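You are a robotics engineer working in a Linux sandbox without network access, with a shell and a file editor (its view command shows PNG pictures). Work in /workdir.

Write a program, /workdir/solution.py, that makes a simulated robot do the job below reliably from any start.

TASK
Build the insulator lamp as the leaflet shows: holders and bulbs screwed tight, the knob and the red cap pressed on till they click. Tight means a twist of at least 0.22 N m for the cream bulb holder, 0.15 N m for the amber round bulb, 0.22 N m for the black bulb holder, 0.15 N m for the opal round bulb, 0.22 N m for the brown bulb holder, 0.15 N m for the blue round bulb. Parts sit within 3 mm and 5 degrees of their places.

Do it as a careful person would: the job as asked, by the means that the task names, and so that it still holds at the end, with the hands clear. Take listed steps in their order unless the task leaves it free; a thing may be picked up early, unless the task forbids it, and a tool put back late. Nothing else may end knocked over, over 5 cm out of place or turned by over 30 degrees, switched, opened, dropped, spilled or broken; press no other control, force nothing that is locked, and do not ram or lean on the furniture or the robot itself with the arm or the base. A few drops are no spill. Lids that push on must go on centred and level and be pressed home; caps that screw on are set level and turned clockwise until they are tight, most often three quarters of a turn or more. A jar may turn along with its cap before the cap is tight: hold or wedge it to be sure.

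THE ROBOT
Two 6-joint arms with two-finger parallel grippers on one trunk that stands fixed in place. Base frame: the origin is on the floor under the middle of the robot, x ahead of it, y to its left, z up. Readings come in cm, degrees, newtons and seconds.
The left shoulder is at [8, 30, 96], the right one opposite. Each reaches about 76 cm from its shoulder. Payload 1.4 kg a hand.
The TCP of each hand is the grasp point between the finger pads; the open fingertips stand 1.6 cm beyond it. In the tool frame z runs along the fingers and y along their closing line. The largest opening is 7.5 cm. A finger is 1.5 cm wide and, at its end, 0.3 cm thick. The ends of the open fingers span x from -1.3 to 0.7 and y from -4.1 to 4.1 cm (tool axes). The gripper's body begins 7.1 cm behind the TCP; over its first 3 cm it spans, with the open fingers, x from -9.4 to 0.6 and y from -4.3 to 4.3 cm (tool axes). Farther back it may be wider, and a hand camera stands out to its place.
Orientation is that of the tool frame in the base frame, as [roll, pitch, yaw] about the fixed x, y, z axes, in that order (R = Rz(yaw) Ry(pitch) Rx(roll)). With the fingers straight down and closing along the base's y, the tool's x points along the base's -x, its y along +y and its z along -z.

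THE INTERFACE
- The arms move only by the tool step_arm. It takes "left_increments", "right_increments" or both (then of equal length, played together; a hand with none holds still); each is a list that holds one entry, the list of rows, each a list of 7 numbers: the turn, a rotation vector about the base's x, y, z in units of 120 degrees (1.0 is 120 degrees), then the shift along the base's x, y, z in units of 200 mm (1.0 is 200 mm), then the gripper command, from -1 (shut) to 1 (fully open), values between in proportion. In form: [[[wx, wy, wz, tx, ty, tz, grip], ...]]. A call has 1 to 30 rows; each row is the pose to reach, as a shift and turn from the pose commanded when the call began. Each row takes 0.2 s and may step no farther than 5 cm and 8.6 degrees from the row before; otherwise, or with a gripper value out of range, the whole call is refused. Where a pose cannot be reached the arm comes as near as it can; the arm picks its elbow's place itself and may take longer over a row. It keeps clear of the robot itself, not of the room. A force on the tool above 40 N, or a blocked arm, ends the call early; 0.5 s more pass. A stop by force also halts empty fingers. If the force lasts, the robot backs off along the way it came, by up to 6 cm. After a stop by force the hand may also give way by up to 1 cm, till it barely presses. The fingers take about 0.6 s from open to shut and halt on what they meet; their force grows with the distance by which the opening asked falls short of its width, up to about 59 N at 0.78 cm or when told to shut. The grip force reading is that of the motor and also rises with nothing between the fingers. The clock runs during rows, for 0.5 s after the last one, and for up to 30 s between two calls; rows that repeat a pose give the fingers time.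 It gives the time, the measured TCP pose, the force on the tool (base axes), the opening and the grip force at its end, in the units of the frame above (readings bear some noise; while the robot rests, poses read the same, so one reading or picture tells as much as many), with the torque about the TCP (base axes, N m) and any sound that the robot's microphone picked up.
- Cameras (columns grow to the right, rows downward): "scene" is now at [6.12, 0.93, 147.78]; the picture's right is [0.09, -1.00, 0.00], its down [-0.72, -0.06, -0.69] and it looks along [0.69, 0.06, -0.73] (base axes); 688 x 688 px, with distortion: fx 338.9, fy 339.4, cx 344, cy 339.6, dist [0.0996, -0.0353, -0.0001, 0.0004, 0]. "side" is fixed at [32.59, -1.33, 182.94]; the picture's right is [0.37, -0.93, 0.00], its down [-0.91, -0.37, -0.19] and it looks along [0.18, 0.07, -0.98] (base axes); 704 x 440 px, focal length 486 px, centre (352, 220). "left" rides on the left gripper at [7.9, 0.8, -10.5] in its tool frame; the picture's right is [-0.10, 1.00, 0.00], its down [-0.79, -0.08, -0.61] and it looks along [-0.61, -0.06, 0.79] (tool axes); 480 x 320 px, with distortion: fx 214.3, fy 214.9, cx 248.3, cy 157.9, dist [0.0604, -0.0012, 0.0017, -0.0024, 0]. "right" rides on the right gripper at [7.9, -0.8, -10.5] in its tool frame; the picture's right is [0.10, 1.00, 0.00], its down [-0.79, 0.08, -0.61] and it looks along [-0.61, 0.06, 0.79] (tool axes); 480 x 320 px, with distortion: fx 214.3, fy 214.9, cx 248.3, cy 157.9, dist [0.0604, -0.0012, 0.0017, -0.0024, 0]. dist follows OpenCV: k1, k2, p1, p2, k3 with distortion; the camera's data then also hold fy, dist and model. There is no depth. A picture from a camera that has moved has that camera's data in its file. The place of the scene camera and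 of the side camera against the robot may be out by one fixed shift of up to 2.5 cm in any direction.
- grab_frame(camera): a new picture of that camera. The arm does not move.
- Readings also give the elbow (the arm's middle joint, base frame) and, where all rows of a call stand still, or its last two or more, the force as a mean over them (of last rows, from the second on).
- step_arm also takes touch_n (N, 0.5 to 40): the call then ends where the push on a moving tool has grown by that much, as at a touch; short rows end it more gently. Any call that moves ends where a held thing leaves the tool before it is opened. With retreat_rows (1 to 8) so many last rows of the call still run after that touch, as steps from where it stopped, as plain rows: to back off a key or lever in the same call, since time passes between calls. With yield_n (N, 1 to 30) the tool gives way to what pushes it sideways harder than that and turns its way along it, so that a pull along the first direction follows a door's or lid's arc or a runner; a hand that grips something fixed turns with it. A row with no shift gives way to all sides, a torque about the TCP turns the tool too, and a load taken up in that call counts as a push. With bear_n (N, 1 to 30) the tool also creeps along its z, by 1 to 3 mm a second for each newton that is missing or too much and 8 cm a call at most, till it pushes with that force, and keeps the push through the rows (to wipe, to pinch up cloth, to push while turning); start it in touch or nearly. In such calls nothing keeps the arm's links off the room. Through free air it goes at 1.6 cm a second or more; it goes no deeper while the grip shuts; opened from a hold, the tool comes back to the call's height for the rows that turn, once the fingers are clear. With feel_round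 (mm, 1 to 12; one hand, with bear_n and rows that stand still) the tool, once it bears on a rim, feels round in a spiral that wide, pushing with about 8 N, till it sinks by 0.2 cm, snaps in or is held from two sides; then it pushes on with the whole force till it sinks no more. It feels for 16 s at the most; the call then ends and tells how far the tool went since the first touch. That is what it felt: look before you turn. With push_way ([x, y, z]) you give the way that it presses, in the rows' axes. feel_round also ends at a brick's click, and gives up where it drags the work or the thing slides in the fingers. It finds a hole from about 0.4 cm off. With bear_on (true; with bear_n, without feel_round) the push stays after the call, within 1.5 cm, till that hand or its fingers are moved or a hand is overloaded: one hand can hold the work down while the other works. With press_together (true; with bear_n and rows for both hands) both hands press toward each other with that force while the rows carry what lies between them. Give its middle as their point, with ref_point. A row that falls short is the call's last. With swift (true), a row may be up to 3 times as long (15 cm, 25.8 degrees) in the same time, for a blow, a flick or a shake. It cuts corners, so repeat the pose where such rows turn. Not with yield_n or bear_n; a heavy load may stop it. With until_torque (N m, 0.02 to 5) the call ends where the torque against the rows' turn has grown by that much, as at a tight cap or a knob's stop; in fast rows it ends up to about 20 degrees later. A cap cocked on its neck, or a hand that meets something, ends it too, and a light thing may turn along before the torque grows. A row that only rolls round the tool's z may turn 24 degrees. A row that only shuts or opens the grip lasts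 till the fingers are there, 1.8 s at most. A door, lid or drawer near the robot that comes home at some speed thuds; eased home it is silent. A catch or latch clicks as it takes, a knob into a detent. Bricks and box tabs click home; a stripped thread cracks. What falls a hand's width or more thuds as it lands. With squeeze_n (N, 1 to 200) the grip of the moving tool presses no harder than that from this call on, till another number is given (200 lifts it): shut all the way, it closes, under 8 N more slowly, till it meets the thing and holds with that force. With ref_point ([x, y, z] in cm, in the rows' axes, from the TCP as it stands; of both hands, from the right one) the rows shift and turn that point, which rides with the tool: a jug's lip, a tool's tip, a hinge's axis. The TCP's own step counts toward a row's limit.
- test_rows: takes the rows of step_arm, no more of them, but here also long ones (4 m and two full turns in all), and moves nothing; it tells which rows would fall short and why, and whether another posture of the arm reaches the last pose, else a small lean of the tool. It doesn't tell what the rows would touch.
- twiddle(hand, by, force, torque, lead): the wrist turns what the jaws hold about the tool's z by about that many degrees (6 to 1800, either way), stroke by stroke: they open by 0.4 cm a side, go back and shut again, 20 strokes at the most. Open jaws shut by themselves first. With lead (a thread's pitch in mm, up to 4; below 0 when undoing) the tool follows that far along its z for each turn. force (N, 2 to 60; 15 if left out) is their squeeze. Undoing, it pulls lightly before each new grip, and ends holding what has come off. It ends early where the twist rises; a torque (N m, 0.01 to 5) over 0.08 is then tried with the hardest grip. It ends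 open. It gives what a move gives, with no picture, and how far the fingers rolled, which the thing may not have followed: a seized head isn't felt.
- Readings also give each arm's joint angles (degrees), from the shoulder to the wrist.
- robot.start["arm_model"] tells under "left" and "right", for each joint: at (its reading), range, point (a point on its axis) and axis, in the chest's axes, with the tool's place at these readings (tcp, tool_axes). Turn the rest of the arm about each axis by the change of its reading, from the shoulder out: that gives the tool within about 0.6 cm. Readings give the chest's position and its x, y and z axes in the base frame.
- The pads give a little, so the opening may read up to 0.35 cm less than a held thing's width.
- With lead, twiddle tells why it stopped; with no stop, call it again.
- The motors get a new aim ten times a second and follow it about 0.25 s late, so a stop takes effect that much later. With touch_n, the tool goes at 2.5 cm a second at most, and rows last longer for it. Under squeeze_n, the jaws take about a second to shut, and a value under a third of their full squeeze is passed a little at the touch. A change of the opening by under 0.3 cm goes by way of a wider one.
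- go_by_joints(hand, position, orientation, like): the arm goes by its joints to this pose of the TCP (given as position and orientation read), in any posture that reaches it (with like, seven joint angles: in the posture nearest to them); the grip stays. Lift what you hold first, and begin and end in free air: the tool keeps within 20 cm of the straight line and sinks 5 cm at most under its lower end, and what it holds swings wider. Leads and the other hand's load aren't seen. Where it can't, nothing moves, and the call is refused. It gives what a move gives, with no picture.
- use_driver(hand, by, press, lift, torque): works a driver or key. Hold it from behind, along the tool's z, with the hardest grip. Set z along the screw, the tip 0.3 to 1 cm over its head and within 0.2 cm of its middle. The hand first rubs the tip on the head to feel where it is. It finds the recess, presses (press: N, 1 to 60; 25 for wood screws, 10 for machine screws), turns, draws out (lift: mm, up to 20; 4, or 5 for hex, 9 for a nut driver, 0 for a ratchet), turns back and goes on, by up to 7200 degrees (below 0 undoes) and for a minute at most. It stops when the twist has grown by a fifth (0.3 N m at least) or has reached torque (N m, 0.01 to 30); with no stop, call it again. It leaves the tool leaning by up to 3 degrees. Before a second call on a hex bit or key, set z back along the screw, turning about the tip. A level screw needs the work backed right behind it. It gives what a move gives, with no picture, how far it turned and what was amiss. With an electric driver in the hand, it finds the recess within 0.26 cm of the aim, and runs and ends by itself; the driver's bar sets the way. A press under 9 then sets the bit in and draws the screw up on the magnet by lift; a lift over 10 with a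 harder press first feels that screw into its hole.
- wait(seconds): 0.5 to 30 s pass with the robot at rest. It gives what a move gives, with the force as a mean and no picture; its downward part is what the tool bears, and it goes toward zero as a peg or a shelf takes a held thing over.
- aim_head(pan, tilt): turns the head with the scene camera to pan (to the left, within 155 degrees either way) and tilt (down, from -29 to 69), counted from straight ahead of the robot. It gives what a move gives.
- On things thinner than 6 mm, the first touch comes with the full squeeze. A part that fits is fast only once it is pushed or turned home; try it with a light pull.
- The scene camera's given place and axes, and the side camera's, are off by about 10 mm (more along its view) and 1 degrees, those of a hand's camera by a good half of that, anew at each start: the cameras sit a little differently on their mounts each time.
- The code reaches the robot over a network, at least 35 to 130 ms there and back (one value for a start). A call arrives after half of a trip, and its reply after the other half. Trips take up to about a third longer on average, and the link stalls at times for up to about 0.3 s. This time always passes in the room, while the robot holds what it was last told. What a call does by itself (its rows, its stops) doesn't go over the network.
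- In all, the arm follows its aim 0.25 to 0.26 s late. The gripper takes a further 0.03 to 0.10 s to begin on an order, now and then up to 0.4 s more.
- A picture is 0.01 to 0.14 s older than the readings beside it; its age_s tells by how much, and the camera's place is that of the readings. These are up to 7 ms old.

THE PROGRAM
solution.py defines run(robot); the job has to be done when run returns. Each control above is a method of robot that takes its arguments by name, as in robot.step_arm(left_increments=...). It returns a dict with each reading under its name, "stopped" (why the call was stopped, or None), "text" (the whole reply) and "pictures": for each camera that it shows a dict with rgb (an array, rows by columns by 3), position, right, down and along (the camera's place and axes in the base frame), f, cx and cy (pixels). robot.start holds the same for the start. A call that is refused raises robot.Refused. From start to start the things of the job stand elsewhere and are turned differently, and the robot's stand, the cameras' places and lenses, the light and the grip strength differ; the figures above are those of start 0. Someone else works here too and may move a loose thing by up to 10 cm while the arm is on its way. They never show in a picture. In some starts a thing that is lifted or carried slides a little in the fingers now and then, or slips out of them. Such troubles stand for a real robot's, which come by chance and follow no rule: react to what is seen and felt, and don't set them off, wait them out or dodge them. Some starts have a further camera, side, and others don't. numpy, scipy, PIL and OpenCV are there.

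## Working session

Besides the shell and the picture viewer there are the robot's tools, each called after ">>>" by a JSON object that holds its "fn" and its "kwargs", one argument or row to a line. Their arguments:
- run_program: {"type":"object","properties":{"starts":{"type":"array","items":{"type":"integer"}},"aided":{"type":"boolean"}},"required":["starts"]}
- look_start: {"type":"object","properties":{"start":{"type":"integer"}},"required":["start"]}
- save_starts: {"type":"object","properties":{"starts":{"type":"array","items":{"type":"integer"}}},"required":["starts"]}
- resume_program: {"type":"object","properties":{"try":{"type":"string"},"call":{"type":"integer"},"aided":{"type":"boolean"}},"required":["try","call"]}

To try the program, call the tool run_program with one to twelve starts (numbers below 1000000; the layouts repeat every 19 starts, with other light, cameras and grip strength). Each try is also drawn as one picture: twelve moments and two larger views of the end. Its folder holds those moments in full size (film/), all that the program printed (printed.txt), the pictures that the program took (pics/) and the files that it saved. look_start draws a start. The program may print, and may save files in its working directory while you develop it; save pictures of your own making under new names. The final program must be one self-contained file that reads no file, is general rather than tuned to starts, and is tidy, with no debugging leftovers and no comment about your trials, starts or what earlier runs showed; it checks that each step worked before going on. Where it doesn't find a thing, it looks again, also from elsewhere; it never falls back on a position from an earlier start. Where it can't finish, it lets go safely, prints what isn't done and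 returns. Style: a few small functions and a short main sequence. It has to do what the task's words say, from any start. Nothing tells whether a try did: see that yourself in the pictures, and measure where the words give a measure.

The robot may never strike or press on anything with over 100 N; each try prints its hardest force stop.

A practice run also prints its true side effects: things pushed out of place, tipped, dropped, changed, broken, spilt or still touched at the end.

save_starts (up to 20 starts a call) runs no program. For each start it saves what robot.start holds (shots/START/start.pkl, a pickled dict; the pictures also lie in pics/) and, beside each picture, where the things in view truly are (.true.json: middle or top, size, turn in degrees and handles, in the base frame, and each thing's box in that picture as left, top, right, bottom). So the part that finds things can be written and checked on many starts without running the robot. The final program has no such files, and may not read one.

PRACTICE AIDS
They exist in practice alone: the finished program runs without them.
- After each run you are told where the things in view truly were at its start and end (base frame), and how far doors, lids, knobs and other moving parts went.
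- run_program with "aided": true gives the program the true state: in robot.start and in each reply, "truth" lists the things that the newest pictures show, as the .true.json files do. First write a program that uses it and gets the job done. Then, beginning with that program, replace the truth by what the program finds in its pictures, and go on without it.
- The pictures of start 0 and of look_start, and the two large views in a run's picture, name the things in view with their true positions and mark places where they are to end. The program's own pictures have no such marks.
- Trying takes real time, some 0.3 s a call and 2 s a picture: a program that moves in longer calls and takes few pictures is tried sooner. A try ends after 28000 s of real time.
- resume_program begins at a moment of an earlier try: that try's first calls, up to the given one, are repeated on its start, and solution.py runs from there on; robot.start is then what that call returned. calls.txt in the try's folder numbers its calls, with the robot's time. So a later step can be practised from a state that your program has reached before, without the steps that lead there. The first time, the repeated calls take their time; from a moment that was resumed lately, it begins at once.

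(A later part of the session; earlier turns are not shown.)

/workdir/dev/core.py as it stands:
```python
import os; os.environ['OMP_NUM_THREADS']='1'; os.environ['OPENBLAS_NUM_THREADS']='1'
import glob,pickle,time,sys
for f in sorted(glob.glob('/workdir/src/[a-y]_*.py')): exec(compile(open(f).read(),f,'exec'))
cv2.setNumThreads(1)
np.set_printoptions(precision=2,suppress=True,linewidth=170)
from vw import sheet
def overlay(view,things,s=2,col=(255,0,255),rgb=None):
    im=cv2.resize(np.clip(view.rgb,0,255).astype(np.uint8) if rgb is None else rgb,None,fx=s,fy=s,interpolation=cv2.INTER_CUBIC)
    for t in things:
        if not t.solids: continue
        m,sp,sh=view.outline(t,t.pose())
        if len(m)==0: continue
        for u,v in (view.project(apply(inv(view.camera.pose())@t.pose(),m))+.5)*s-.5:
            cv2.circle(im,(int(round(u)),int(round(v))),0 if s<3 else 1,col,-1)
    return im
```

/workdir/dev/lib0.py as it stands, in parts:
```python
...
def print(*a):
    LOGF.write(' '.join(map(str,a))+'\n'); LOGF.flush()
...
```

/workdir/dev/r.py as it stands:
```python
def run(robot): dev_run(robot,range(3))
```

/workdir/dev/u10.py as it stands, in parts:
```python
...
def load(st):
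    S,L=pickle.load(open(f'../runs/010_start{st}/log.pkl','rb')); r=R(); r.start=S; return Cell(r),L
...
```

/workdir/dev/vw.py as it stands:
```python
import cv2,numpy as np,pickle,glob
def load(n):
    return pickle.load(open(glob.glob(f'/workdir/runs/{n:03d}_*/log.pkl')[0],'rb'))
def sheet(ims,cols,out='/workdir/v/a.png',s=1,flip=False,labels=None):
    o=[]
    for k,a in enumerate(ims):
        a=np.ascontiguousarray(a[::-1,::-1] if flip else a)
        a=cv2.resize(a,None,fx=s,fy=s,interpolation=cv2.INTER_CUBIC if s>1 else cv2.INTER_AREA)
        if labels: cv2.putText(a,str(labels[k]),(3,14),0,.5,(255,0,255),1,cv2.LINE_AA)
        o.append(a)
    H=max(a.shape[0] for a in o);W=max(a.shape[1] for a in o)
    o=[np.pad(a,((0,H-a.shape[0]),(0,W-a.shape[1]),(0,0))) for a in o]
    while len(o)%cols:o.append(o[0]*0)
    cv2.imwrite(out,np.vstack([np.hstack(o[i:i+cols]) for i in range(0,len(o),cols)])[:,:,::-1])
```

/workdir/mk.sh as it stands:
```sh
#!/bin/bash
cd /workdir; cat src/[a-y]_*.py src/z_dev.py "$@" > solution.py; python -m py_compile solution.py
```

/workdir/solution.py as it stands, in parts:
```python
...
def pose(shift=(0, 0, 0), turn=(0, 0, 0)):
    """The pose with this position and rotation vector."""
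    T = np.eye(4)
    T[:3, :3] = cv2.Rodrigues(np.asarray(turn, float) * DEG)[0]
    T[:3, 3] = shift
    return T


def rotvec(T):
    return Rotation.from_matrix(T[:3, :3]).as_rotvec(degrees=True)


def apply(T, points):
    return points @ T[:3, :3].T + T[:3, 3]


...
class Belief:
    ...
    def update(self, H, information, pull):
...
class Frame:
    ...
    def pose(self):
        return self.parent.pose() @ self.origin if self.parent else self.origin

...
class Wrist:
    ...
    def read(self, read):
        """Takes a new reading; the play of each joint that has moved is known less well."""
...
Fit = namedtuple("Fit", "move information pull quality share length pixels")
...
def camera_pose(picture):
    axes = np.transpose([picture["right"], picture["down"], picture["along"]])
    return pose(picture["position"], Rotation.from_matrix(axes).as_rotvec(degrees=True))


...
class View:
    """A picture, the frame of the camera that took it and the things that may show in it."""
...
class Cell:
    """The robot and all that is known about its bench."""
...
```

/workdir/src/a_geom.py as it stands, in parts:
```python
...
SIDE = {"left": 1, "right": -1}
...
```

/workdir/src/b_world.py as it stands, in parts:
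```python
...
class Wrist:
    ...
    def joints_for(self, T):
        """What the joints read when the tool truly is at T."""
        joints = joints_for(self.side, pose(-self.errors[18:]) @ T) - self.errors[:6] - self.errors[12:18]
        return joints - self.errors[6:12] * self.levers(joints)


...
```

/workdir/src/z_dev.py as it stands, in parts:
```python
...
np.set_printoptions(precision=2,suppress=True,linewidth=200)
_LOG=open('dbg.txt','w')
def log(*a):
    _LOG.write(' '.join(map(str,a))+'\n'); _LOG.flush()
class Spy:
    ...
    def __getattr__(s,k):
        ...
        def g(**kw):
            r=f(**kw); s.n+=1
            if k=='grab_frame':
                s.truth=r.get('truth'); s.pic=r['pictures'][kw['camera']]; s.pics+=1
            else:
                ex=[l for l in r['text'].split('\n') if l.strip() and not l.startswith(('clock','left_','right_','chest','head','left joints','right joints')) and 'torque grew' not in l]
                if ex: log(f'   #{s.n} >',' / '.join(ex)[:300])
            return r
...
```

>>> {"fn": "run_program", "kwargs": {
  "starts": [21,22],
  "aided": true
}}

```text
start 21: the program ran to its end; ended at 74 s after 51 calls; force stops 0; side effects: il lens is still touched; picture: runs/011_start21/film.png
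truly, at the start (base frame, cm): oak lamp base middle [56.2, 10.9, 81.5], turned -94.0 degrees; brass cup middle [61.3, 32.7, 74.6], turned -15.0 degrees; brown insulator middle [37.2, 42.6, 75.8], turned -173.0 degrees; brass cup middle [40.9, 20.0, 74.6], turned 71.0 degrees; white insulator middle [53.3, 46.5, 75.8], turned -121.0 degrees; steel collar middle [30.9, -5.6, 74.7], turned 142.0 degrees; green insulator middle [35.0, 27.4, 75.8], turned -112.0 degrees; brass cup middle [39.4, 12.6, 74.6], turned 12.0 degrees; copper sleeve middle [41.1, 26.5, 75.4], turned -37.0 degrees; white insulator middle [50.1, 35.7, 75.8], turned 174.0 degrees; cream bulb holder middle [41.2, -21.0, 76.5], turned -88.0 degrees; amber round bulb middle [34.0, -25.0, 77.8], turned 27.0 degrees; black bulb holder middle [38.5, -5.6, 76.5], turned -7.0 degrees; opal round bulb middle [45.6, -11.5, 77.8], turned 148.0 degrees; brown bulb holder middle [51.2, -37.3, 76.5], turned -121.0 degrees; blue round bulb middle [67.4, -11.7, 77.8], turned 153.0 degrees
truly, at the end (base frame, cm): oak lamp base middle [56.2, 10.9, 81.5], turned -94.0 degrees; brass cup middle [61.3, 32.7, 74.6], turned -15.0 degrees; brown insulator middle [37.2, 42.6, 75.8], turned -173.0 degrees; brass cup middle [40.9, 20.0, 74.6], turned 71.0 degrees; white insulator middle [53.3, 46.5, 75.8], turned -121.0 degrees; steel collar middle [30.9, -5.6, 74.7], turned 142.0 degrees; green insulator middle [35.0, 27.4, 75.8], turned -112.0 degrees; brass cup middle [39.4, 12.6, 74.6], turned 12.0 degrees; copper sleeve middle [41.1, 26.5, 75.4], turned -37.0 degrees; white insulator middle [50.1, 35.7, 75.8], turned 174.0 degrees; cream bulb holder middle [41.2, -21.0, 76.5], turned -88.0 degrees; amber round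 bulb middle [34.0, -25.0, 77.8], turned 27.0 degrees; black bulb holder middle [38.5, -5.6, 76.5], turned -7.0 degrees; opal round bulb middle [45.6, -11.5, 77.8], turned 148.0 degrees; brown bulb holder middle [51.2, -37.3, 76.5], turned -121.0 degrees; blue round bulb middle [67.4, -11.7, 77.8], turned 153.0 degrees
CRASH

start 22: the program ran to its end; ended at 76 s after 50 calls; force stops 0; side effects: il lens is still touched; picture: runs/011_start22/film.png
truly, at the start (base frame, cm): oak lamp base middle [48.0, 10.0, 81.5], turned -90.0 degrees; brass cup middle [36.7, 41.0, 74.6], turned -57.0 degrees; brown insulator middle [44.7, 50.0, 75.8], turned 163.0 degrees; brass cup middle [57.6, 39.5, 74.6], turned 5.0 degrees; white insulator middle [46.7, 32.7, 75.8], turned 121.0 degrees; steel collar middle [59.2, 10.9, 74.7], turned 36.0 degrees; green insulator middle [32.1, 13.6, 75.8], turned 8.0 degrees; brass cup middle [37.1, 31.0, 74.6], turned -118.0 degrees; copper sleeve middle [37.7, 11.5, 75.4], turned 170.0 degrees; white insulator middle [57.0, 30.1, 75.8], turned -67.0 degrees; cream bulb holder middle [31.1, 6.4, 76.5], turned -146.0 degrees; amber round bulb middle [31.7, -25.1, 77.8], turned -35.0 degrees; black bulb holder middle [40.5, -21.9, 76.5], turned 111.0 degrees; opal round bulb middle [58.6, -32.6, 77.8], turned -133.0 degrees; brown bulb holder middle [31.3, -33.5, 76.5], turned 3.0 degrees; blue round bulb middle [32.6, -2.8, 77.8], turned -32.0 degrees
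truly, at the end (base frame, cm): oak lamp base middle [48.0, 10.0, 81.5], turned -90.0 degrees; brass cup middle [36.7, 41.0, 74.6], turned -57.0 degrees; brown insulator middle [44.7, 50.0, 75.8], turned 163.0 degrees; brass cup middle [57.6, 39.5, 74.6], turned 5.0 degrees; white insulator middle [46.7, 32.7, 75.8], turned 121.0 degrees; steel collar middle [59.2, 10.9, 74.7], turned 36.0 degrees; green insulator middle [32.1, 13.6, 75.8], turned 8.0 degrees; brass cup middle [37.1, 31.0, 74.6], turned -118.0 degrees; copper sleeve middle [37.7, 11.5, 75.4], turned 170.0 degrees; white insulator middle [57.0, 30.1, 75.8], turned -67.0 degrees; cream bulb holder middle [31.1, 6.4, 76.5], turned -146.0 degrees; amber round bulb middle [31.7, -25.1, 77.8], turned -35.0 degrees; black bulb holder middle [40.5, -21.9, 76.5], turned 111.0 degrees; opal round bulb middle [58.6, -32.6, 77.8], turned -133.0 degrees; brown bulb holder middle [31.3, -33.5, 76.5], turned 3.0 degrees; blue round bulb middle [32.6, -2.8, 77.8], turned -32.0 degrees
CRASH
```

```bash
cd /workdir && tail -n +20 runs/011_start21/dbg.txt | cut -c1-220; tail -n +34 runs/011_start22/dbg.txt | cut -c1-220 | head -24
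```

```text
lookout 17 0.77
lookout 14 0.77
lookout 15 0.75
lookout 10 0.76
lookout 9 0.76
lookout 9 0.72
  doubt copper sleeve [40.38 25.46 74.  ] 0.21 0.11
  found copper sleeve [40.83 26.73 74.  ]
lookout 13 0.72
lookout 16 0.76
lookout 14 0.77
lookout 7 0.72
lookout 10 0.79
lookout 7 0.69
[ 0.06 -0.05 -0.51 -2.21  0.35  2.24] [-0.02 -0.56 -0.13  1.01 -0.31  1.57]
====== 0 Step(name='red cap', peg='switch', seat=0.3) real 66
CHECKPOINT 0 call 29 clock 51.1
PICK red cap left [ 34.37 -10.46  74.  ] cost 1.27 tilt 30 yaw -35
  look #31 q 0.92 m 0.77 s 1.00 [ 34.37 -10.49  74.  ]  bb67 n8
  at [0.09 0.1  0.  ] 0.96 #37 t61 F[-0.5  1.4 -0.5] T[ 0.01  0.03 -0.05] w3.35 g0.1
  held #40 q 0.98/0.98 moved [ 0.01  0.   -0.05] [0.03 0.44] axis [ 1.04 -1.05]  bb81 n9
FIT Step(name='red cap', peg='switch', seat=0.3) [0. 0.] cost 2.18 tilt 31 yaw -19
  held #42 q 0.87/0.87 moved [ 0.   -0.   -0.01] [ 0.01 -0.15] axis [-1.22  0.75]  bb63 n4
  held #44 q 0.99/1.00 moved [-0.01 -0.    0.01] [-0.03 -0.33] axis [-0.18  0.35]  bb56 n4
  held #46 q 0.98/0.98 moved [-0.  0.  0.] [ 0.05 -0.02] axis [0.24 0.08]  bb60 n4
  lined up [-0.12 -0.01 -0.16] #51 t74 F[ 0.1  0.8 -1.4] T[-0.01 -0.03  0.  ] w1.67 g52.7
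Traceback (most recent call last):
  File "solution.py", line 1541, in dev_run
    if not do_step(cell,STEPS[k]): print('FAILED',k); log('FAILED',k); break
           ~~~~~~~^^^^^^^^^^^^^^^
  File "solution.py", line 1467, in do_step
    part = next((part for part in cell.parts if part.step == step), None) or mount(cell, step)
                                                                             ~~~~~^^^^^^^^^^^^
  File "solution.py", line 1442, in mount
    if spot is None and fit_on(hold.arm, step):
                        ~~~~~~^^^^^^^^^^^^^^^^
  File "solution.py", line 1383, in fit_on
    if sink(arm, step, offset) and (not fasten or fasten(arm, step, offset)):
       ~~~~^^^^^^^^^^^^^^^^^^^
  File "solution.py", line 1322, in sink
    heights = [h for h in (entry - 0.15, entry - 0.55, entry - 1) if h > catch + 0.2] + [catch + 0.6] * (entry > catch + 2)
                                                                                        ~~~~~~~~~~~~~~^~~~~~~~~~~~~~~~~~~~~
TypeError: can't multiply sequence by non-int of type 'numpy.bool'

CHECKPOINT 0 call 29 clock 53.4
PICK red cap left [26.67 28.63 74.  ] cost 1.03 tilt 0 yaw -65
  look #31 q 0.93 m 0.52 s 1.00 [26.65 28.54 74.  ]  bb73 n6
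  at [0.01 0.02 0.01] 0.86 #36 t62 F[-1.7  1.   0.6] T[-0.05 -0.05  0.02] w3.31 g0.0
  held #39 q 0.97/0.99 moved [ 0.07 -0.01 -0.02] [-0.08 -0.59] axis [-0.36  0.49]  bb75 n4
FIT Step(name='red cap', peg='switch', seat=0.3) [0. 0.] cost 2.21 tilt -0 yaw 40
  held #41 q 0.98/0.99 moved [ 0.01 -0.   -0.01] [-0.02 -0.15] axis [-0.74  0.04]  bb65 n6
  held #43 q 0.98/0.98 moved [ 0.    0.   -0.01] [0.02 0.03] axis [ 0.43 -0.21]  bb68 n7
  held #45 q 0.94/0.94 moved [-0. -0.  0.] [0.  0.2] axis [0.34 0.23]  bb67 n7
  lined up [0.05 0.14 0.12] #50 t76 F[ 1.9 -0.4 -0.1] T[-0.01  0.02 -0.01] w1.65 g38.4
Traceback (most recent call last):
  File "solution.py", line 1541, in dev_run
    if not do_step(cell,STEPS[k]): print('FAILED',k); log('FAILED',k); break
           ~~~~~~~^^^^^^^^^^^^^^^
  File "solution.py", line 1467, in do_step
    part = next((part for part in cell.parts if part.step == step), None) or mount(cell, step)
                                                                             ~~~~~^^^^^^^^^^^^
  File "solution.py", line 1442, in mount
    if spot is None and fit_on(hold.arm, step):
                        ~~~~~~^^^^^^^^^^^^^^^^
  File "solution.py", line 1383, in fit_on
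    if sink(arm, step, offset) and (not fasten or fasten(arm, step, offset)):
       ~~~~^^^^^^^^^^^^^^^^^^^
  File "solution.py", line 1322, in sink
```

```bash
cd /workdir && python - <<'E'
p='src/h_hand.py'; s=open(p).read()
s=s.replace("+ [catch + 0.6] * (entry > catch + 2)","+ ([catch + 0.6] if entry > catch + 2 else [])")
open(p,'w').write(s)
p='src/z_dev.py'; s=open(p).read()
s=s.replace("            r=f(**kw); s.n+=1\n","""            r=f(**kw); s.n+=1
            pickle.dump((s.n,k,kw,{a:b for a,b in r.items() if a not in('pictures','text','truth','arm_model')},k=='grab_frame' and camera_pose(r['pictures'][kw['camera']])),_TRACE); _TRACE.flush()
""").replace("_LOG=open('dbg.txt','w')","_LOG=open('dbg.txt','w'); _TRACE=open('trace.pkl','wb')")
open(p,'w').write(s)
E
cat > dev/fake.py <<'E'
"kinematic stand-in with oracle perception: catches crashes before a real try"
import sys,os,pickle,json,glob,numpy as np,time
os.makedirs('/tmp/fk',exist_ok=True); os.chdir('/tmp/fk')
ns={'__name__':'sol'}; exec(compile(open('/workdir/solution.py').read(),'solution.py','exec'),ns)
from scipy.spatial.transform import Rotation
G=type('G',(),{'__getattr__':lambda s,k:ns[k]})(); CELL=[]; ORACLE=[]
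_init=G.Cell.__init__
def init(s,r): CELL.append(s); _init(s,r)
G.Cell.__init__=init
_fit,_merit=G.View.fit,G.merit
def fit(s,thing,T,cov):
    if not ORACLE: return _fit(s,thing,T,cov)
    return G.Fit(np.zeros(6),np.zeros((6,6)),np.zeros(6),.8,.9,100,np.full((30,2),100.))
G.View.fit=fit; ns['merit']=lambda v,n,f:.8 if ORACLE else _merit(v,n,f); ns['snap']=lambda *a:0
class Fake:
    class Refused(Exception): pass
    def __init__(s,st):
        s.start,s.L=pickle.load(open(f'/workdir/runs/010_start{st}/log.pkl','rb')); s.r=dict(s.start); s.turn=0
        s.T={h:G.pose(s.r[h+'_position'],Rotation.from_euler('xyz',s.r[h+'_orientation'],degrees=True).as_rotvec(degrees=True)) for h in ('left','right')}
        s.M={h:np.linalg.inv(s.T[h])@G.camera_pose(s.start['pictures'][h]) for h in s.T}
    def step_arm(s,**kw):
        r=dict(s.r); r['text']=''; r['stopped']=None; caller=[f.name for f in G.traceback.extract_stack()]
        for arm in CELL[0].arms:
            h=arm.side
            if h+'_increments' in kw:
                rows=np.array(kw[h+'_increments'][0]); assert len(rows)<=30; prev=s.T[h]; json.dumps(kw)
                for w in rows:
                    T=G.pose((0,0,0),w[:3]*120)@s.T[h]; T[:3,3]=s.T[h][:3,3]+w[3:6]*20
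                    assert np.linalg.norm((T-prev)[:3,3])<=5 and np.linalg.norm(G.rotvec(T@np.linalg.inv(prev)))<=8.6 and abs(w[6])<=1; prev=T
                if 'press_home' in caller or 'holds_fast' in caller: T=s.T[h]; r['text']='click'
                if 'until_torque' in kw:
                    s.turn+=1
                    if s.turn%5 in(4,0): T=s.T[h]; r['stopped']='the torque grew'
                s.T[h]=T; r[h+'_position']=T[:3,3].tolist(); r[h+'_orientation']=Rotation.from_matrix(T[:3,:3]).as_euler('xyz',degrees=True).tolist(); r['clock']+=.2*len(rows)+.5
                near=min(CELL[0].parts,key=lambda p:np.linalg.norm(G.apply(p.pose(),p.shape.centre)-arm.pose()[:3,3]))
                r[h+'_width']=(w[6]+1)*3.75 or 2*(arm.held or near).shape.radius
        s.r=r; return r
    def wait(s,**kw): return s.step_arm()
    aim_head=test_rows=wait
    def grab_frame(s,camera):
        p=dict(s.L[0]['pic'])
        if camera in s.T:
            ORACLE[:]=[1]; p=dict(s.L[1]['pic']); C=s.T[camera]@s.M[camera]; p.update(position=C[:3,3],right=C[:3,0],down=C[:3,1],along=C[:3,2],rgb=p['rgb']*0+100)
        return dict(pictures={camera:p})
t=time.time(); G.run(Fake(int(sys.argv[1]))); print('real',time.time()-t)
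E
echo 'def run(robot): dev_run(robot,range(17))' > dev/r.py; ./mk.sh dev/r.py; OMP_NUM_THREADS=1 python dev/fake.py 23; grep -E "TROUBLE|tight|FAILED|END|Error|SET|TIGHTEN" /tmp/fk/dbg.txt; tail -5 /tmp/fk/dbg.txt
```

```text
real 64.94173836708069
TIGHTEN cream holder left cost 2.07 150 tilt 30 yaw 61
TIGHTEN black holder left cost 2.46 140 tilt 30 yaw 46
TIGHTEN brown holder right cost 2.35 140 tilt 40 yaw 106
TIGHTEN amber bulb left cost 2.37 150 tilt 30 yaw 61
TIGHTEN opal bulb left cost 2.48 130 tilt 40 yaw 41
TIGHTEN blue bulb right cost 2.50 130 tilt 50 yaw 101
END 769.9000000000007 real 65
  at [0.01 0.01 0.03] 0.80 #659 t756 F[-0.5  0.5 -0.2] T[-0.02  0.01 -0.02] w5.48 g0.0
  stroke -0 total 390 height 0.49 True [0. 0. 0. 0. 0. 0.] #661 t761 F[-0.5  0.5 -0.2] T[-0.02  0.01 -0.02] w4.48 g0.0
  look #665 q 0.80 m 0.80 s 0.90 [  1.46 -10.24  14.49]  ob80 bb80 bh80 bh80 gi80 sc80 wi80 ab80 wi80 cs80 ch80 bk80 bc80 bc80 rc80 bb80 bi80 bc80 n19
CHECKPOINT end call 665 clock 763.0000000000006
END 769.9000000000007 real 65
```

>>> {"fn": "run_program", "kwargs": {
  "starts": [21,22,23],
  "aided": true
}}

```text
start 21: the program ran to its end; ended at 351 s after 289 calls; force stops 1, the hardest at 41 N; side effects: none; picture: runs/012_start21/film.png
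truly, at the start (base frame, cm): oak lamp base middle [56.2, 10.9, 81.5], turned -94.0 degrees; brass cup middle [61.3, 32.7, 74.6], turned -15.0 degrees; brown insulator middle [37.2, 42.6, 75.8], turned -173.0 degrees; brass cup middle [40.9, 20.0, 74.6], turned 71.0 degrees; white insulator middle [53.3, 46.5, 75.8], turned -121.0 degrees; steel collar middle [30.9, -5.6, 74.7], turned 142.0 degrees; green insulator middle [35.0, 27.4, 75.8], turned -112.0 degrees; brass cup middle [39.4, 12.6, 74.6], turned 12.0 degrees; copper sleeve middle [41.1, 26.5, 75.4], turned -37.0 degrees; white insulator middle [50.1, 35.7, 75.8], turned 174.0 degrees; cream bulb holder middle [41.2, -21.0, 76.5], turned -88.0 degrees; amber round bulb middle [34.0, -25.0, 77.8], turned 27.0 degrees; black bulb holder middle [38.5, -5.6, 76.5], turned -7.0 degrees; opal round bulb middle [45.6, -11.5, 77.8], turned 148.0 degrees; brown bulb holder middle [51.2, -37.3, 76.5], turned -121.0 degrees; blue round bulb middle [67.4, -11.7, 77.8], turned 153.0 degrees
truly, at the end (base frame, cm): oak lamp base middle [56.2, 10.9, 81.5], turned -94.0 degrees; brass cup middle [61.3, 32.7, 74.6], turned -15.0 degrees; brown insulator middle [37.2, 42.6, 75.8], turned -173.0 degrees; brass cup middle [40.9, 20.0, 74.6], turned 71.0 degrees; white insulator middle [53.3, 46.5, 75.8], turned -121.0 degrees; steel collar middle [30.9, -5.6, 74.7], turned 142.0 degrees; green insulator middle [35.0, 27.4, 75.8], turned -112.0 degrees; brass cup middle [39.4, 12.6, 74.6], turned 12.0 degrees; copper sleeve middle [41.1, 26.5, 75.4], turned -37.0 degrees; white insulator middle [50.1, 35.7, 75.8], turned 174.0 degrees; cream bulb holder middle [41.2, -21.0, 76.5], turned -88.0 degrees; amber round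 bulb middle [34.0, -25.0, 77.8], turned 27.0 degrees; black bulb holder middle [38.5, -5.6, 76.5], turned -7.0 degrees; opal round bulb middle [45.6, -11.5, 77.8], turned 148.0 degrees; brown bulb holder middle [51.2, -37.3, 76.5], turned -121.0 degrees; blue round bulb middle [67.4, -11.7, 77.8], turned 153.0 degrees
red cap: stopped in row 3 (left hand): the arm was blocked; the commanded pose is now the measured one
red cap: stopped in row 3 (left hand): the arm was blocked; the commanded pose is now the measured one
red cap: stopped in row 3 (left hand): the force on the tool passed its limit at 41 N (the readings are from after the stop); the commanded pose is now the measured one
red cap: stopped in row 3 (left hand): the arm was blocked; the commanded pose is now the measured one
red cap: stopped in row 3 (left hand): the arm was blocked; the commanded pose is now the measured one
red cap: stopped in row 3 (left hand): the arm was blocked; the commanded pose is now the measured one
FAILED 0

start 22: the program ran to its end; ended at 532 s after 476 calls; force stops 6, the hardest at 42 N; side effects: none; picture: runs/012_start22/film.png
truly, at the start (base frame, cm): oak lamp base middle [48.0, 10.0, 81.5], turned -90.0 degrees; brass cup middle [36.7, 41.0, 74.6], turned -57.0 degrees; brown insulator middle [44.7, 50.0, 75.8], turned 163.0 degrees; brass cup middle [57.6, 39.5, 74.6], turned 5.0 degrees; white insulator middle [46.7, 32.7, 75.8], turned 121.0 degrees; steel collar middle [59.2, 10.9, 74.7], turned 36.0 degrees; green insulator middle [32.1, 13.6, 75.8], turned 8.0 degrees; brass cup middle [37.1, 31.0, 74.6], turned -118.0 degrees; copper sleeve middle [37.7, 11.5, 75.4], turned 170.0 degrees; white insulator middle [57.0, 30.1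, 75.8], turned -67.0 degrees; cream bulb holder middle [31.1, 6.4, 76.5], turned -146.0 degrees; amber round bulb middle [31.7, -25.1, 77.8], turned -35.0 degrees; black bulb holder middle [40.5, -21.9, 76.5], turned 111.0 degrees; opal round bulb middle [58.6, -32.6, 77.8], turned -133.0 degrees; brown bulb holder middle [31.3, -33.5, 76.5], turned 3.0 degrees; blue round bulb middle [32.6, -2.8, 77.8], turned -32.0 degrees
truly, at the end (base frame, cm): oak lamp base middle [48.0, 10.0, 81.5], turned -90.0 degrees; brass cup middle [36.7, 41.0, 74.6], turned -57.0 degrees; brown insulator middle [44.7, 50.0, 75.8], turned 163.0 degrees; brass cup middle [57.6, 39.5, 74.6], turned 5.0 degrees; white insulator middle [46.7, 32.7, 75.8], turned 121.0 degrees; steel collar middle [59.2, 10.9, 74.7], turned 36.0 degrees; green insulator middle [32.1, 13.6, 75.8], turned 8.0 degrees; brass cup middle [37.1, 31.0, 74.6], turned -118.0 degrees; copper sleeve middle [37.7, 11.5, 75.4], turned 170.0 degrees; white insulator middle [57.0, 30.1, 75.8], turned -67.0 degrees; cream bulb holder middle [31.1, 6.4, 76.5], turned -146.0 degrees; amber round bulb middle [31.7, -25.1, 77.8], turned -35.0 degrees; black bulb holder middle [40.5, -21.9, 76.5], turned 111.0 degrees; opal round bulb middle [58.6, -32.6, 77.8], turned -133.0 degrees; brown bulb holder middle [31.3, -33.5, 76.5], turned 3.0 degrees; blue round bulb middle [32.6, -2.8, 77.8], turned -32.0 degrees
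red cap: stopped in row 2 (left hand): the force on the tool passed its limit at 42 N (the readings are from after the stop); the commanded pose is now the measured one
red cap: stopped in row 2 (left hand): the force on the tool passed its limit at 40 N (the readings are from after the stop); the commanded pose is now the measured one
red cap: stopped in row 2 (left hand): the force on the tool passed its limit at 41 N (the readings are from after the stop); the commanded pose is now the measured one
red cap: stopped in row 2 (left hand): the force on the tool passed its limit at 41 N (the readings are from after the stop); the commanded pose is now the measured one
red cap: stopped in row 2 (left hand): the force on the tool passed its limit at 42 N (the readings are from after the stop); the commanded pose is now the measured one
red cap: stopped in row 2 (left hand): the force on the tool passed its limit at 42 N (the readings are from after the stop); the commanded pose is now the measured one
FAILED 0

start 23: the program ran to its end; ended at 490 s after 404 calls; force stops 2, the hardest at 42 N; side effects: none; picture: runs/012_start23/film.png
truly, at the start (base frame, cm): oak lamp base middle [47.7, 11.5, 81.5], turned -97.0 degrees; brass cup middle [48.6, 49.0, 74.6], turned 128.0 degrees; brown insulator middle [61.6, 32.5, 75.8], turned 75.0 degrees; brass cup middle [33.8, 35.5, 74.6], turned -173.0 degrees; white insulator middle [29.2, 46.2, 75.8], turned -98.0 degrees; steel collar middle [34.4, 26.5, 74.7], turned 98.0 degrees; green insulator middle [46.1, 34.2, 75.8], turned 162.0 degrees; brass cup middle [29.8, 9.6, 74.6], turned -69.0 degrees; copper sleeve middle [40.3, 34.7, 75.4], turned -168.0 degrees; white insulator middle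 [36.5, 43.0, 75.8], turned -89.0 degrees; cream bulb holder middle [34.9, -14.3, 76.5], turned 91.0 degrees; amber round bulb middle [56.3, -28.3, 77.8], turned -88.0 degrees; black bulb holder middle [35.3, -32.4, 76.5], turned -18.0 degrees; opal round bulb middle [29.6, -7.8, 77.8], turned 93.0 degrees; brown bulb holder middle [62.3, -5.1, 76.5], turned 72.0 degrees; blue round bulb middle [28.4, 0.2, 77.8], turned -10.0 degrees
truly, at the end (base frame, cm): oak lamp base middle [47.7, 11.5, 81.5], turned -97.0 degrees; brass cup middle [48.6, 49.0, 74.6], turned 128.0 degrees; brown insulator middle [61.6, 32.5, 75.8], turned 75.0 degrees; brass cup middle [33.8, 35.5, 74.6], turned -173.0 degrees; white insulator middle [29.2, 46.2, 75.8], turned -98.0 degrees; steel collar middle [34.4, 26.5, 74.7], turned 98.0 degrees; green insulator middle [46.1, 34.2, 75.8], turned 162.0 degrees; brass cup middle [29.8, 9.6, 74.6], turned -69.0 degrees; copper sleeve middle [40.3, 34.7, 75.4], turned -168.0 degrees; white insulator middle [36.5, 43.0, 75.8], turned -89.0 degrees; cream bulb holder middle [34.9, -14.3, 76.5], turned 91.0 degrees; amber round bulb middle [56.3, -28.3, 77.8], turned -88.0 degrees; black bulb holder middle [35.3, -32.4, 76.5], turned -18.0 degrees; opal round bulb middle [29.6, -7.8, 77.8], turned 93.0 degrees; brown bulb holder middle [62.3, -5.1, 76.5], turned 72.0 degrees; blue round bulb middle [28.4, 0.2, 77.8], turned -10.0 degrees
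red cap: stopped in row 2 (left hand): the force on the tool passed its limit at 41 N (the readings are from after the stop); the commanded pose is now the measured one
red cap: the fingers did not shut on the red cap
red cap: stopped in row 6 (right hand): the arm was blocked; the commanded pose is now the measured one
red cap: stopped in row 5 (right hand): the arm was blocked; the commanded pose is now the measured one
red cap: stopped in row 2 (left hand): the force on the tool passed its limit at 42 N (the readings are from after the stop); the commanded pose is now the measured one
red cap: stopped in row 5 (right hand): the arm was blocked; the commanded pose is now the measured one
FAILED 0
```

```bash
cd /workdir; for s in 21 22; do grep -A24 -m1 "lined up" runs/012_start$s/dbg.txt | cut -c1-200; echo; done
```

```text
  lined up [ 0.06 -0.    0.01] #44 t67 F[-0.1  0.5  0.9] T[-0.01 -0.01  0.02] w1.64 g52.8
    sink 0.70 [-0.08  0.07  0.58] [-0.2  1.  -0.1]
    sink 0.30 [ 0.07 -0.03  0.41] [0.  0.3 0.6]
    press [-0.05 -0.13 -0.18] [ 0.2  -0.18] [ 0.36  1.32  0.22 -0.67  0.31 -0.49] #47 t70 F[-2.8  0.9  0.2] T[-0.03  0.   -0.01] w1.64 g53.2
    press [ 0.    0.   -0.19] [0.17 0.08] [ 1.01  2.85  0.18 -1.38  0.48 -1.49] #48 t71 F[0.3 0.3 4.2] T[-0.01  0.01  0.04] w1.64 g53.2
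   #49 > heard: snap
    press [-0.   -0.01 -0.32] [-0.    0.13] [ 1.63  4.57  0.09 -2.07  0.7  -2.37] #49 t72 F[-0.3 -0.2  8.2] T[-0.04  0.06  0.01] w1.64 g52.9
    press [ 0.01  0.06 -0.4 ] [-0.05 -0.04] [ 2.05  6.27  0.21 -2.77  0.85 -3.3 ] #50 t74 F[-1.8  1.7 14.4] T[ 0.06  0.06 -0.03] w1.64 g52.8
    press [-0.04  0.02 -0.43] [ 0.39 -0.37] [ 2.21  7.52  0.34 -3.44  1.06 -4.29] #51 t75 F[-4.2  0.9 12.1] T[ 0.1  -0.12 -0.03] w1.64 g53.2
    press [-0.03  0.08 -0.46] [ 0.28 -0.07] [ 2.75  9.01  0.2  -4.12  1.2  -5.27] #52 t77 F[-3.1  0.2 18. ] T[ 0.03 -0.03 -0.01] w1.64 g52.9
    press [-0.13 -0.   -0.53] [ 0.25 -0.16] [ 3.12 10.47  0.27 -4.7   1.44 -6.21] #53 t78 F[-6.5  2.  21.1] T[-0.07 -0.04 -0.02] w1.64 g52.9
    press [-0.12  0.07 -0.61] [ 0.86 -0.25] [ 3.42 11.33  0.34 -5.35  1.58 -7.15] #54 t79 F[-8.8  1.2 25.1] T[-0.05 -0.17 -0.03] w1.64 g53.5
    press [-0.32  0.1  -1.12] [ 0.99 -0.2 ] [ 3.79 12.23  0.3  -5.78  1.71 -7.66] #55 t80 F[-9.4  3.1 28.4] T[ 0.01 -0.05  0.03] w1.64 g52.9
    press [-0.35  0.13 -1.18] [ 1.05 -0.31] [ 4.04 13.07  0.37 -6.24  1.83 -8.6 ] #56 t82 F[-10.8   2.7  32.7] T[-0.06 -0.09  0.01] w1.64 g53.2
   #57 > heard: pop / stops so far: 1 / stopped in row 3 (left hand): the arm was blocked; the commanded pose is now the measured one
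TROUBLE red cap stopped in row 3 (left hand): the arm was blocked; the commanded pose is now the measured one
   #58 > stops so far: 1
SET DOWN red cap [40.  6. 74.] cost 1.26
   #59 > stops so far: 1
  held #60 q 0.97/0.97 moved [-0.    0.    0.01] [0.04 0.05] axis [-0.17 -0.24]  bb78 n10
   #61 > stops so far: 1
  held #62 q 0.94/0.97 moved [ 0.02 -0.   -0.  ] [-0.   -0.09] axis [-0.72  0.24]  bb77 n10
   #63 > stops so far: 1
   #64 > stops so far: 1
   #65 > stops so far: 1

  lined up [-0.06  0.05  0.04] #45 t70 F[0.  0.3 0.8] T[ 0.    0.01 -0.02] w1.65 g38.3
    sink 0.70 [-0.01  0.06  0.53] [0.5 0.4 0.5]
    sink 0.30 [ 0.05 -0.    0.38] [2.5 0.3 0.5]
    press [ 0.02  0.09 -0.13] [-0.14 -0.32] [ 0.53  1.21 -0.09 -0.39  0.12 -0.04] #48 t73 F[ 1.4 -0.7  0. ] T[0.02 0.02 0.02] w1.65 g38.1
    press [ 0.    0.09 -0.22] [-0.1  -0.55] [ 0.85  2.05 -0.08 -0.7   0.31 -0.59] #49 t74 F[ 1.9 -0.1  4. ] T[0.01 0.01 0.01] w1.65 g38.7
    press [-0.04  0.15 -0.26] [ 0.1  -0.64] [ 1.12  2.7  -0.07 -0.98  0.45 -1.17] #50 t75 F[ 1.7 -0.2  5.4] T[-0.01 -0.02  0.  ] w1.65 g38.8
    press [ 0.01  0.19 -0.35] [ 0.12 -0.5 ] [ 1.56  3.39 -0.07 -1.33  0.56 -1.71] #51 t76 F[1.  0.  8.9] T[0.01 0.   0.03] w1.65 g38.3
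   #52 > heard: snap
    press [ 0.04  0.18 -0.45] [ 0.16 -0.73] [ 1.75  4.04 -0.15 -1.69  0.7  -2.23] #52 t76 F[ 1.5  1.4 10.6] T[ 0.03 -0.09  0.01] w1.65 g38.3
    press [ 0.02  0.16 -0.49] [ 0.04 -0.58] [ 2.14  4.83 -0.05 -2.03  0.85 -2.83] #53 t78 F[ 0.5  0.5 14. ] T[ 0.05 -0.1   0.  ] w1.65 g37.9
    press [ 0.02  0.2  -0.51] [ 0.05 -0.58] [ 2.48  5.58 -0.05 -2.37  0.96 -3.43] #54 t79 F[ 1.1  0.  15.1] T[ 0.14 -0.02 -0.01] w1.65 g38.6
    press [-0.02  0.18 -0.6 ] [ 0.05 -0.58] [ 2.83  6.33 -0.04 -2.67  1.1  -3.97] #55 t80 F[ 0.9  0.4 18.4] T[ 0.1  -0.03 -0.03] w1.65 g38.1
    press [-0.04  0.19 -0.65] [ 0.53 -0.08] [ 3.69  6.59 -0.25 -2.98  1.2  -4.55] #56 t80 F[-0.7  1.7 18.8] T[ 0.1  -0.05 -0.01] w1.65 g38.1
    press [-0.2   0.14 -0.76] [ 0.78 -0.25] [ 4.24  6.73 -0.43 -3.13  1.37 -5.06] #57 t82 F[ 2.7  0.9 22.3] T[ 0.08  0.01 -0.02] w1.65 g38.2
    press [-0.26  0.17 -0.84] [ 0.92 -0.27] [ 4.82  6.8  -0.31 -3.27  1.5  -5.61] #58 t82 F[ 1.2  1.5 24.1] T[0.1  0.03 0.01] w1.65 g38.5
    press [-0.27  0.15 -0.89] [ 0.92 -0.27] [ 5.41  6.91 -0.3  -3.42  1.66 -6.18] #59 t83 F[ 1.1  1.7 26.4] T[ 0.1   0.07 -0.02] w1.65 g38.3
    press [-0.33  0.2  -1.03] [ 1.12 -0.36] [ 5.9   6.81 -0.38 -3.51  1.76 -6.65] #60 t84 F[ 1.4  1.3 28. ] T[ 0.05  0.   -0.04] w1.65 g37.8
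    press [-0.47  0.2  -1.42] [ 1.59 -0.48] [ 6.3   6.28 -0.35 -3.49  1.88 -6.87] #61 t85 F[ 0.8  2.6 29.6] T[ 0.01  0.01 -0.03] w1.65 g38.1
   #63 > heard: pop
  SLID
  held #64 q 0.78/0.96 moved [0.01 0.   0.18] [-0.17 -0.01] axis [1.4  0.05]  bb68 n7
FIT Step(name='red cap', peg='switch', seat=0.3) [0. 0.] cost 3.23 tilt -0 yaw 40
  held #66 q 0.98/0.98 moved [ 0.03 -0.   -0.03] [ 0.08 -0.71] axis [-0.3  -0.71]  bb66 n7
  held #68 q 0.97/0.98 moved [ 0.02 -0.   -0.02] [ 0.02 -0.26] axis [-0.31 -0.76]  bb68 n7
  held #70 q 0.96/0.98 moved [-0.03  0.    0.03] [0.09 0.17] axis [0.4  0.14]  bb70 n7
```

```bash
cd /workdir && grep -h "heard" runs/012*/dbg.txt | sed 's/.*heard/heard/' | cut -c1-20 | sort | uniq -c; grep -B3 -A3 "did not shut" runs/012_start23/dbg.txt | cut -c1-200; cat > dev/u18.py <<'E'
from core import *
def trace(path):
    out=[]
    with open(path,'rb') as f:
        while True:
            try: out.append(pickle.load(f))
            except EOFError: return out
def rp(r,h): return pose(r[h+'_position'],Rotation.from_euler('xyz',r[h+'_orientation'],degrees=True).as_rotvec(degrees=True))
if __name__=='__main__':
  for st in (21,22,23):
    T=trace(f'../runs/012_start{st}/trace.pkl'); S=pickle.load(open(f'../runs/010_start{st}/log.pkl','rb'))[0]; M={h:inv(rp(S,h))@camera_pose(S['pictures'][h]) for h in SIDE}
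    last=None; D=[]; E=[]; n0=0
    for n,k,kw,r,cam in T:
        if k=='grab_frame' and kw['camera'] in SIDE:
            h=kw['camera']; D.append((cam@inv(M[h])-rp(last,h))[:3,3])
        if k=='step_arm':
            h='left' if 'left_increments' in kw else 'right'; rows=np.array(kw[h+'_increments'][0]); want=rows[-1,3:6]*20
            if last and norm(want)<1.6 and abs(r[h+'_force'][2])<3 and abs(last[h+'_force'][2])<3:
                got=(rp(r,h)-rp(last,h))[:3,3]; E.append((norm(want),*(got-want)))
                if st==21 and n0<14: n0+=1; print(n,len(rows),want,got,joints_for(h,rp(r,h))-joints_for(h,rp(last,h)))
        if k!='grab_frame': last=r
    D=np.array(D); E=np.array(E); print(st,'pic vs reading rms',np.sqrt((D**2).mean(0)),'max',abs(D).max(0))
    for a,b in ((0,.01),(.01,.2),(.2,.5),(.5,1.6)): m=(E[:,0]>=a)&(E[:,0]<b); print('  want',a,b,m.sum(),np.sqrt((E[m,1:]**2).mean(0)))
E
cd dev; python u18.py
```

```text
      7 heard: pop
     19 heard: pop / stops s
     10 heard: snap
     16 heard: snap / stops 
   #131 > stops so far: 1, the hardest at 41 N
  at [-0.03 -0.05  0.11] 0.09 #132 t166 F[-1.7  0.6  0.9] T[-0.02 -0.05  0.02] w3.36 g0.1
   #133 > stops so far: 1, the hardest at 41 N
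TROUBLE red cap the fingers did not shut on the red cap
   #134 > stops so far: 1, the hardest at 41 N
   #135 > stops so far: 1, the hardest at 41 N
   #136 > stops so far: 1, the hardest at 41 N
33 2 [-0.08 -0.09 -1.1 ] [-0.03 -0.1  -1.07] [-0.08  1.27  0.61 -2.16 -0.13 -0.72]
35 1 [0. 0. 0.] [ 0.01  0.02 -0.04] [-0.06  0.1  -0.11  0.13 -0.3  -0.25]
42 1 [ 0.13  0.03 -0.5 ] [ 0.21  0.03 -0.4 ] [ 0.1   0.66 -0.05 -0.81  0.    0.  ]
44 1 [-0.07  0.01 -0.21] [ 0.    0.01 -0.19] [ 0.01  0.13  0.3  -0.53  0.01  0.01]
45 1 [-0.06  0.   -0.51] [-0.11  0.06 -0.59] [ 0.03  0.84 -0.19  0.05 -0.04 -0.06]
46 1 [ 0.06 -0.06 -0.29] [ 0.15 -0.1  -0.16] [-0.1   0.24  0.12 -0.76 -0.1  -0.  ]
47 4 [-0.74  0.22 -1.01] [-0.11 -0.11 -0.57] [-0.19  0.67  0.19 -0.56 -0.05  0.1 ]
64 2 [-0.01  0.02 -0.52] [ 0.18 -0.12 -0.33] [ 0.12  0.67  0.08 -1.26  0.29  0.02]
65 1 [-0.    0.   -0.18] [-0.02  0.03 -0.19] [ 0.01  0.26  0.14 -0.41 -0.04 -0.08]
66 1 [0. 0. 0.] [0. 0. 0.] [0. 0. 0. 0. 0. 0.]
67 1 [0. 0. 0.] [-0.02  0.   -0.05] [-0.02  0.1  -0.06  0.06 -0.   -0.02]
75 2 [-0.02  0.03 -1.1 ] [ 0.02 -0.05 -0.99] [-0.05  1.6   0.42 -2.21 -0.03 -0.04]
77 1 [0. 0. 0.] [-0.14  0.05 -0.05] [-0.04  0.02 -0.05  0.43  0.04  0.05]
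84 2 [-0.07  0.16 -0.88] [-0.15  0.14 -0.93] [ 0.05  0.76  0.94 -1.4  -0.13  0.14]
21 pic vs reading rms [0.07 0.04 0.02] max [0.12 0.14 0.11]
  want 0 0.01 18 [0.06 0.05 0.06]
  want 0.01 0.2 14 [0.05 0.08 0.1 ]
  want 0.2 0.5 15 [0.08 0.06 0.19]
  want 0.5 1.6 30 [0.29 0.14 0.3 ]
22 pic vs reading rms [0.03 0.04 0.02] max [0.08 0.17 0.07]
  want 0 0.01 21 [0.05 0.04 0.06]
  want 0.01 0.2 18 [0.06 0.07 0.11]
  want 0.2 0.5 27 [0.08 0.07 0.15]
  want 0.5 1.6 57 [0.25 0.14 0.27]
23 pic vs reading rms [0.04 0.04 0.03] max [0.17 0.14 0.08]
  want 0 0.01 17 [0.06 0.04 0.12]
  want 0.01 0.2 23 [0.06 0.06 0.22]
  want 0.2 0.5 34 [0.09 0.09 0.24]
  want 0.5 1.6 49 [0.21 0.11 0.38]
```

```bash
cd /workdir && grep -v "stops so far: [0-9]*\(, the hardest at [0-9]* N\)*$" runs/012_start23/dbg.txt | grep -B14 -A12 "did not shut" | cut -c1-170; ls runs/012_start23/pics | grep -v json | sed -n 38,60p | tr '\n' ' '; sed -n 120,134p runs/012_start23/calls.txt | cut -c1-100
```

```text
    press [-0.37  0.09 -0.63] [ 0.57 -0.22] [ 3.05 11.53  0.29 -5.22  1.29 -5.57] #108 t135 F[-1.2  1.3 25. ] T[ 0.01 -0.17  0.01] w1.65 g48.0
    press [-0.52  0.28 -1.03] [ 1.44 -0.48] [ 3.   11.35  0.1  -5.41  1.2  -5.83] #109 t136 F[-0.6  0.  28.6] T[ 0.05 -0.14  0.04] w1.65 g48.0
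    press [-0.57  0.16 -1.07] [ 1.44 -0.49] [ 3.03 11.4   0.32 -5.58  1.29 -6.43] #110 t137 F[-0.4  0.8 30.2] T[ 0.01 -0.15 -0.01] w1.65 g48.6
    press [-0.58  0.14 -1.11] [ 1.18 -0.39] [ 3.15 11.7   0.37 -5.75  1.35 -7.03] #111 t138 F[-0.8  1.3 35.2] T[ 0.05 -0.16  0.02] w1.65 g47.7
   #112 > heard: pop / stops so far: 1, the hardest at 41 N / stopped in row 2 (left hand): the force on the tool passed its limit at 41 N (the readings are from after th
TROUBLE red cap stopped in row 2 (left hand): the force on the tool passed its limit at 41 N (the readings are from after the stop); the commanded pose is now the measure
SET DOWN red cap [36. 10. 74.] cost 0.30
  held #115 q 0.91/0.98 moved [0.03 0.   0.02] [ 0.05 -0.12] axis [-0.   -0.19]  bb74 n8
  held #117 q 0.96/0.99 moved [ 0.02 -0.    0.01] [ 0.   -0.21] axis [-0.59  0.32]  bb76 n6
  down [35.9   9.97 73.8 ] [ 0.38 -0.17] [-0.17 -0.38 -0.    0.11 -0.09  0.09] #119 t147 F[-1.6  1.3  0.8] T[-0.01  0.01  0.03] w1.65 g48.0
  look #123 q 0.92 m 0.77 s 1.00 [35.76  9.98 74.  ]  bb71 n8
PICK red cap left [35.74 10.   74.  ] cost 1.15 tilt 30 yaw -30
  look #127 q 0.94 m 0.78 s 1.00 [35.73  9.98 74.  ]  bb75 n11
  at [-0.03 -0.05  0.11] 0.09 #132 t166 F[-1.7  0.6  0.9] T[-0.02 -0.05  0.02] w3.36 g0.1
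TROUBLE red cap the fingers did not shut on the red cap
  doubt red cap [35.76  9.97 74.  ] 0.00 0.00
  found red cap [39.78 18.25 74.  ]
PICK red cap right [39.78 18.25 74.  ] cost 1.98 tilt 45 yaw -0
  look #140 q 0.96 m 0.43 s 1.00 [39.77 18.23 74.  ]  bb67 n7
  at [0.09 0.26 0.21] 0.89 #147 t191 F[2.1 5.  0. ] T[-0.01  0.01 -0.02] w3.3 g0.0
  held #150 q 0.93/0.94 moved [0.09 0.01 0.22] [ 0.14 -0.68] axis [-0.36  0.77]  bb66 n6
FIT Step(name='red cap', peg='switch', seat=0.3) [0. 0.] cost 2.63 tilt 44 yaw 48
  SLID
  held #152 q 0.78/0.90 moved [ 0.24  0.05 -0.18] [-0.12  8.26] axis [5.12 5.53]  bb68 n8
  held #154 q 0.92/0.92 moved [ 0.02  0.   -0.  ] [-0.01  0.08] axis [0.99 0.84]  bb64 n8
  held #156 q 0.91/0.92 moved [ 0.02  0.   -0.  ] [ 0.04 -0.06] axis [-0.05 -0.17]  bb63 n8
  lined up [-0.   -0.08 -0.05] #160 t204 F[ 0.3 -0.3 -0.1] T[ 0.01  0.01 -0.01] w1.68 g39.1
162_scene.png 166_right.png 171_right.png 176_right.png 179_right.png 181_right.png 183_right.png 191_right.png 194_right.png 196_right.png 198_right.png 216_right.png 218_right.png 224_right.png 227_scene.png 229_right.png 232_right.png 236_right.png 238_right.png 240_right.png 242_right.png 262_right.png 264_right.png 120 148.1 s step_arm
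121 149.1 s step_arm
122 150.3 s step_arm
123 150.4 s grab_frame
124 155.0 s step_arm
125 155.1 s grab_frame
126 161.2 s step_arm
127 161.3 s grab_frame
128 163.1 s step_arm
129 164.1 s step_arm
130 164.9 s step_arm
131 165.7 s step_arm
132 165.8 s grab_frame
133 167.5 s step_arm
134 168.8 s step_arm
```

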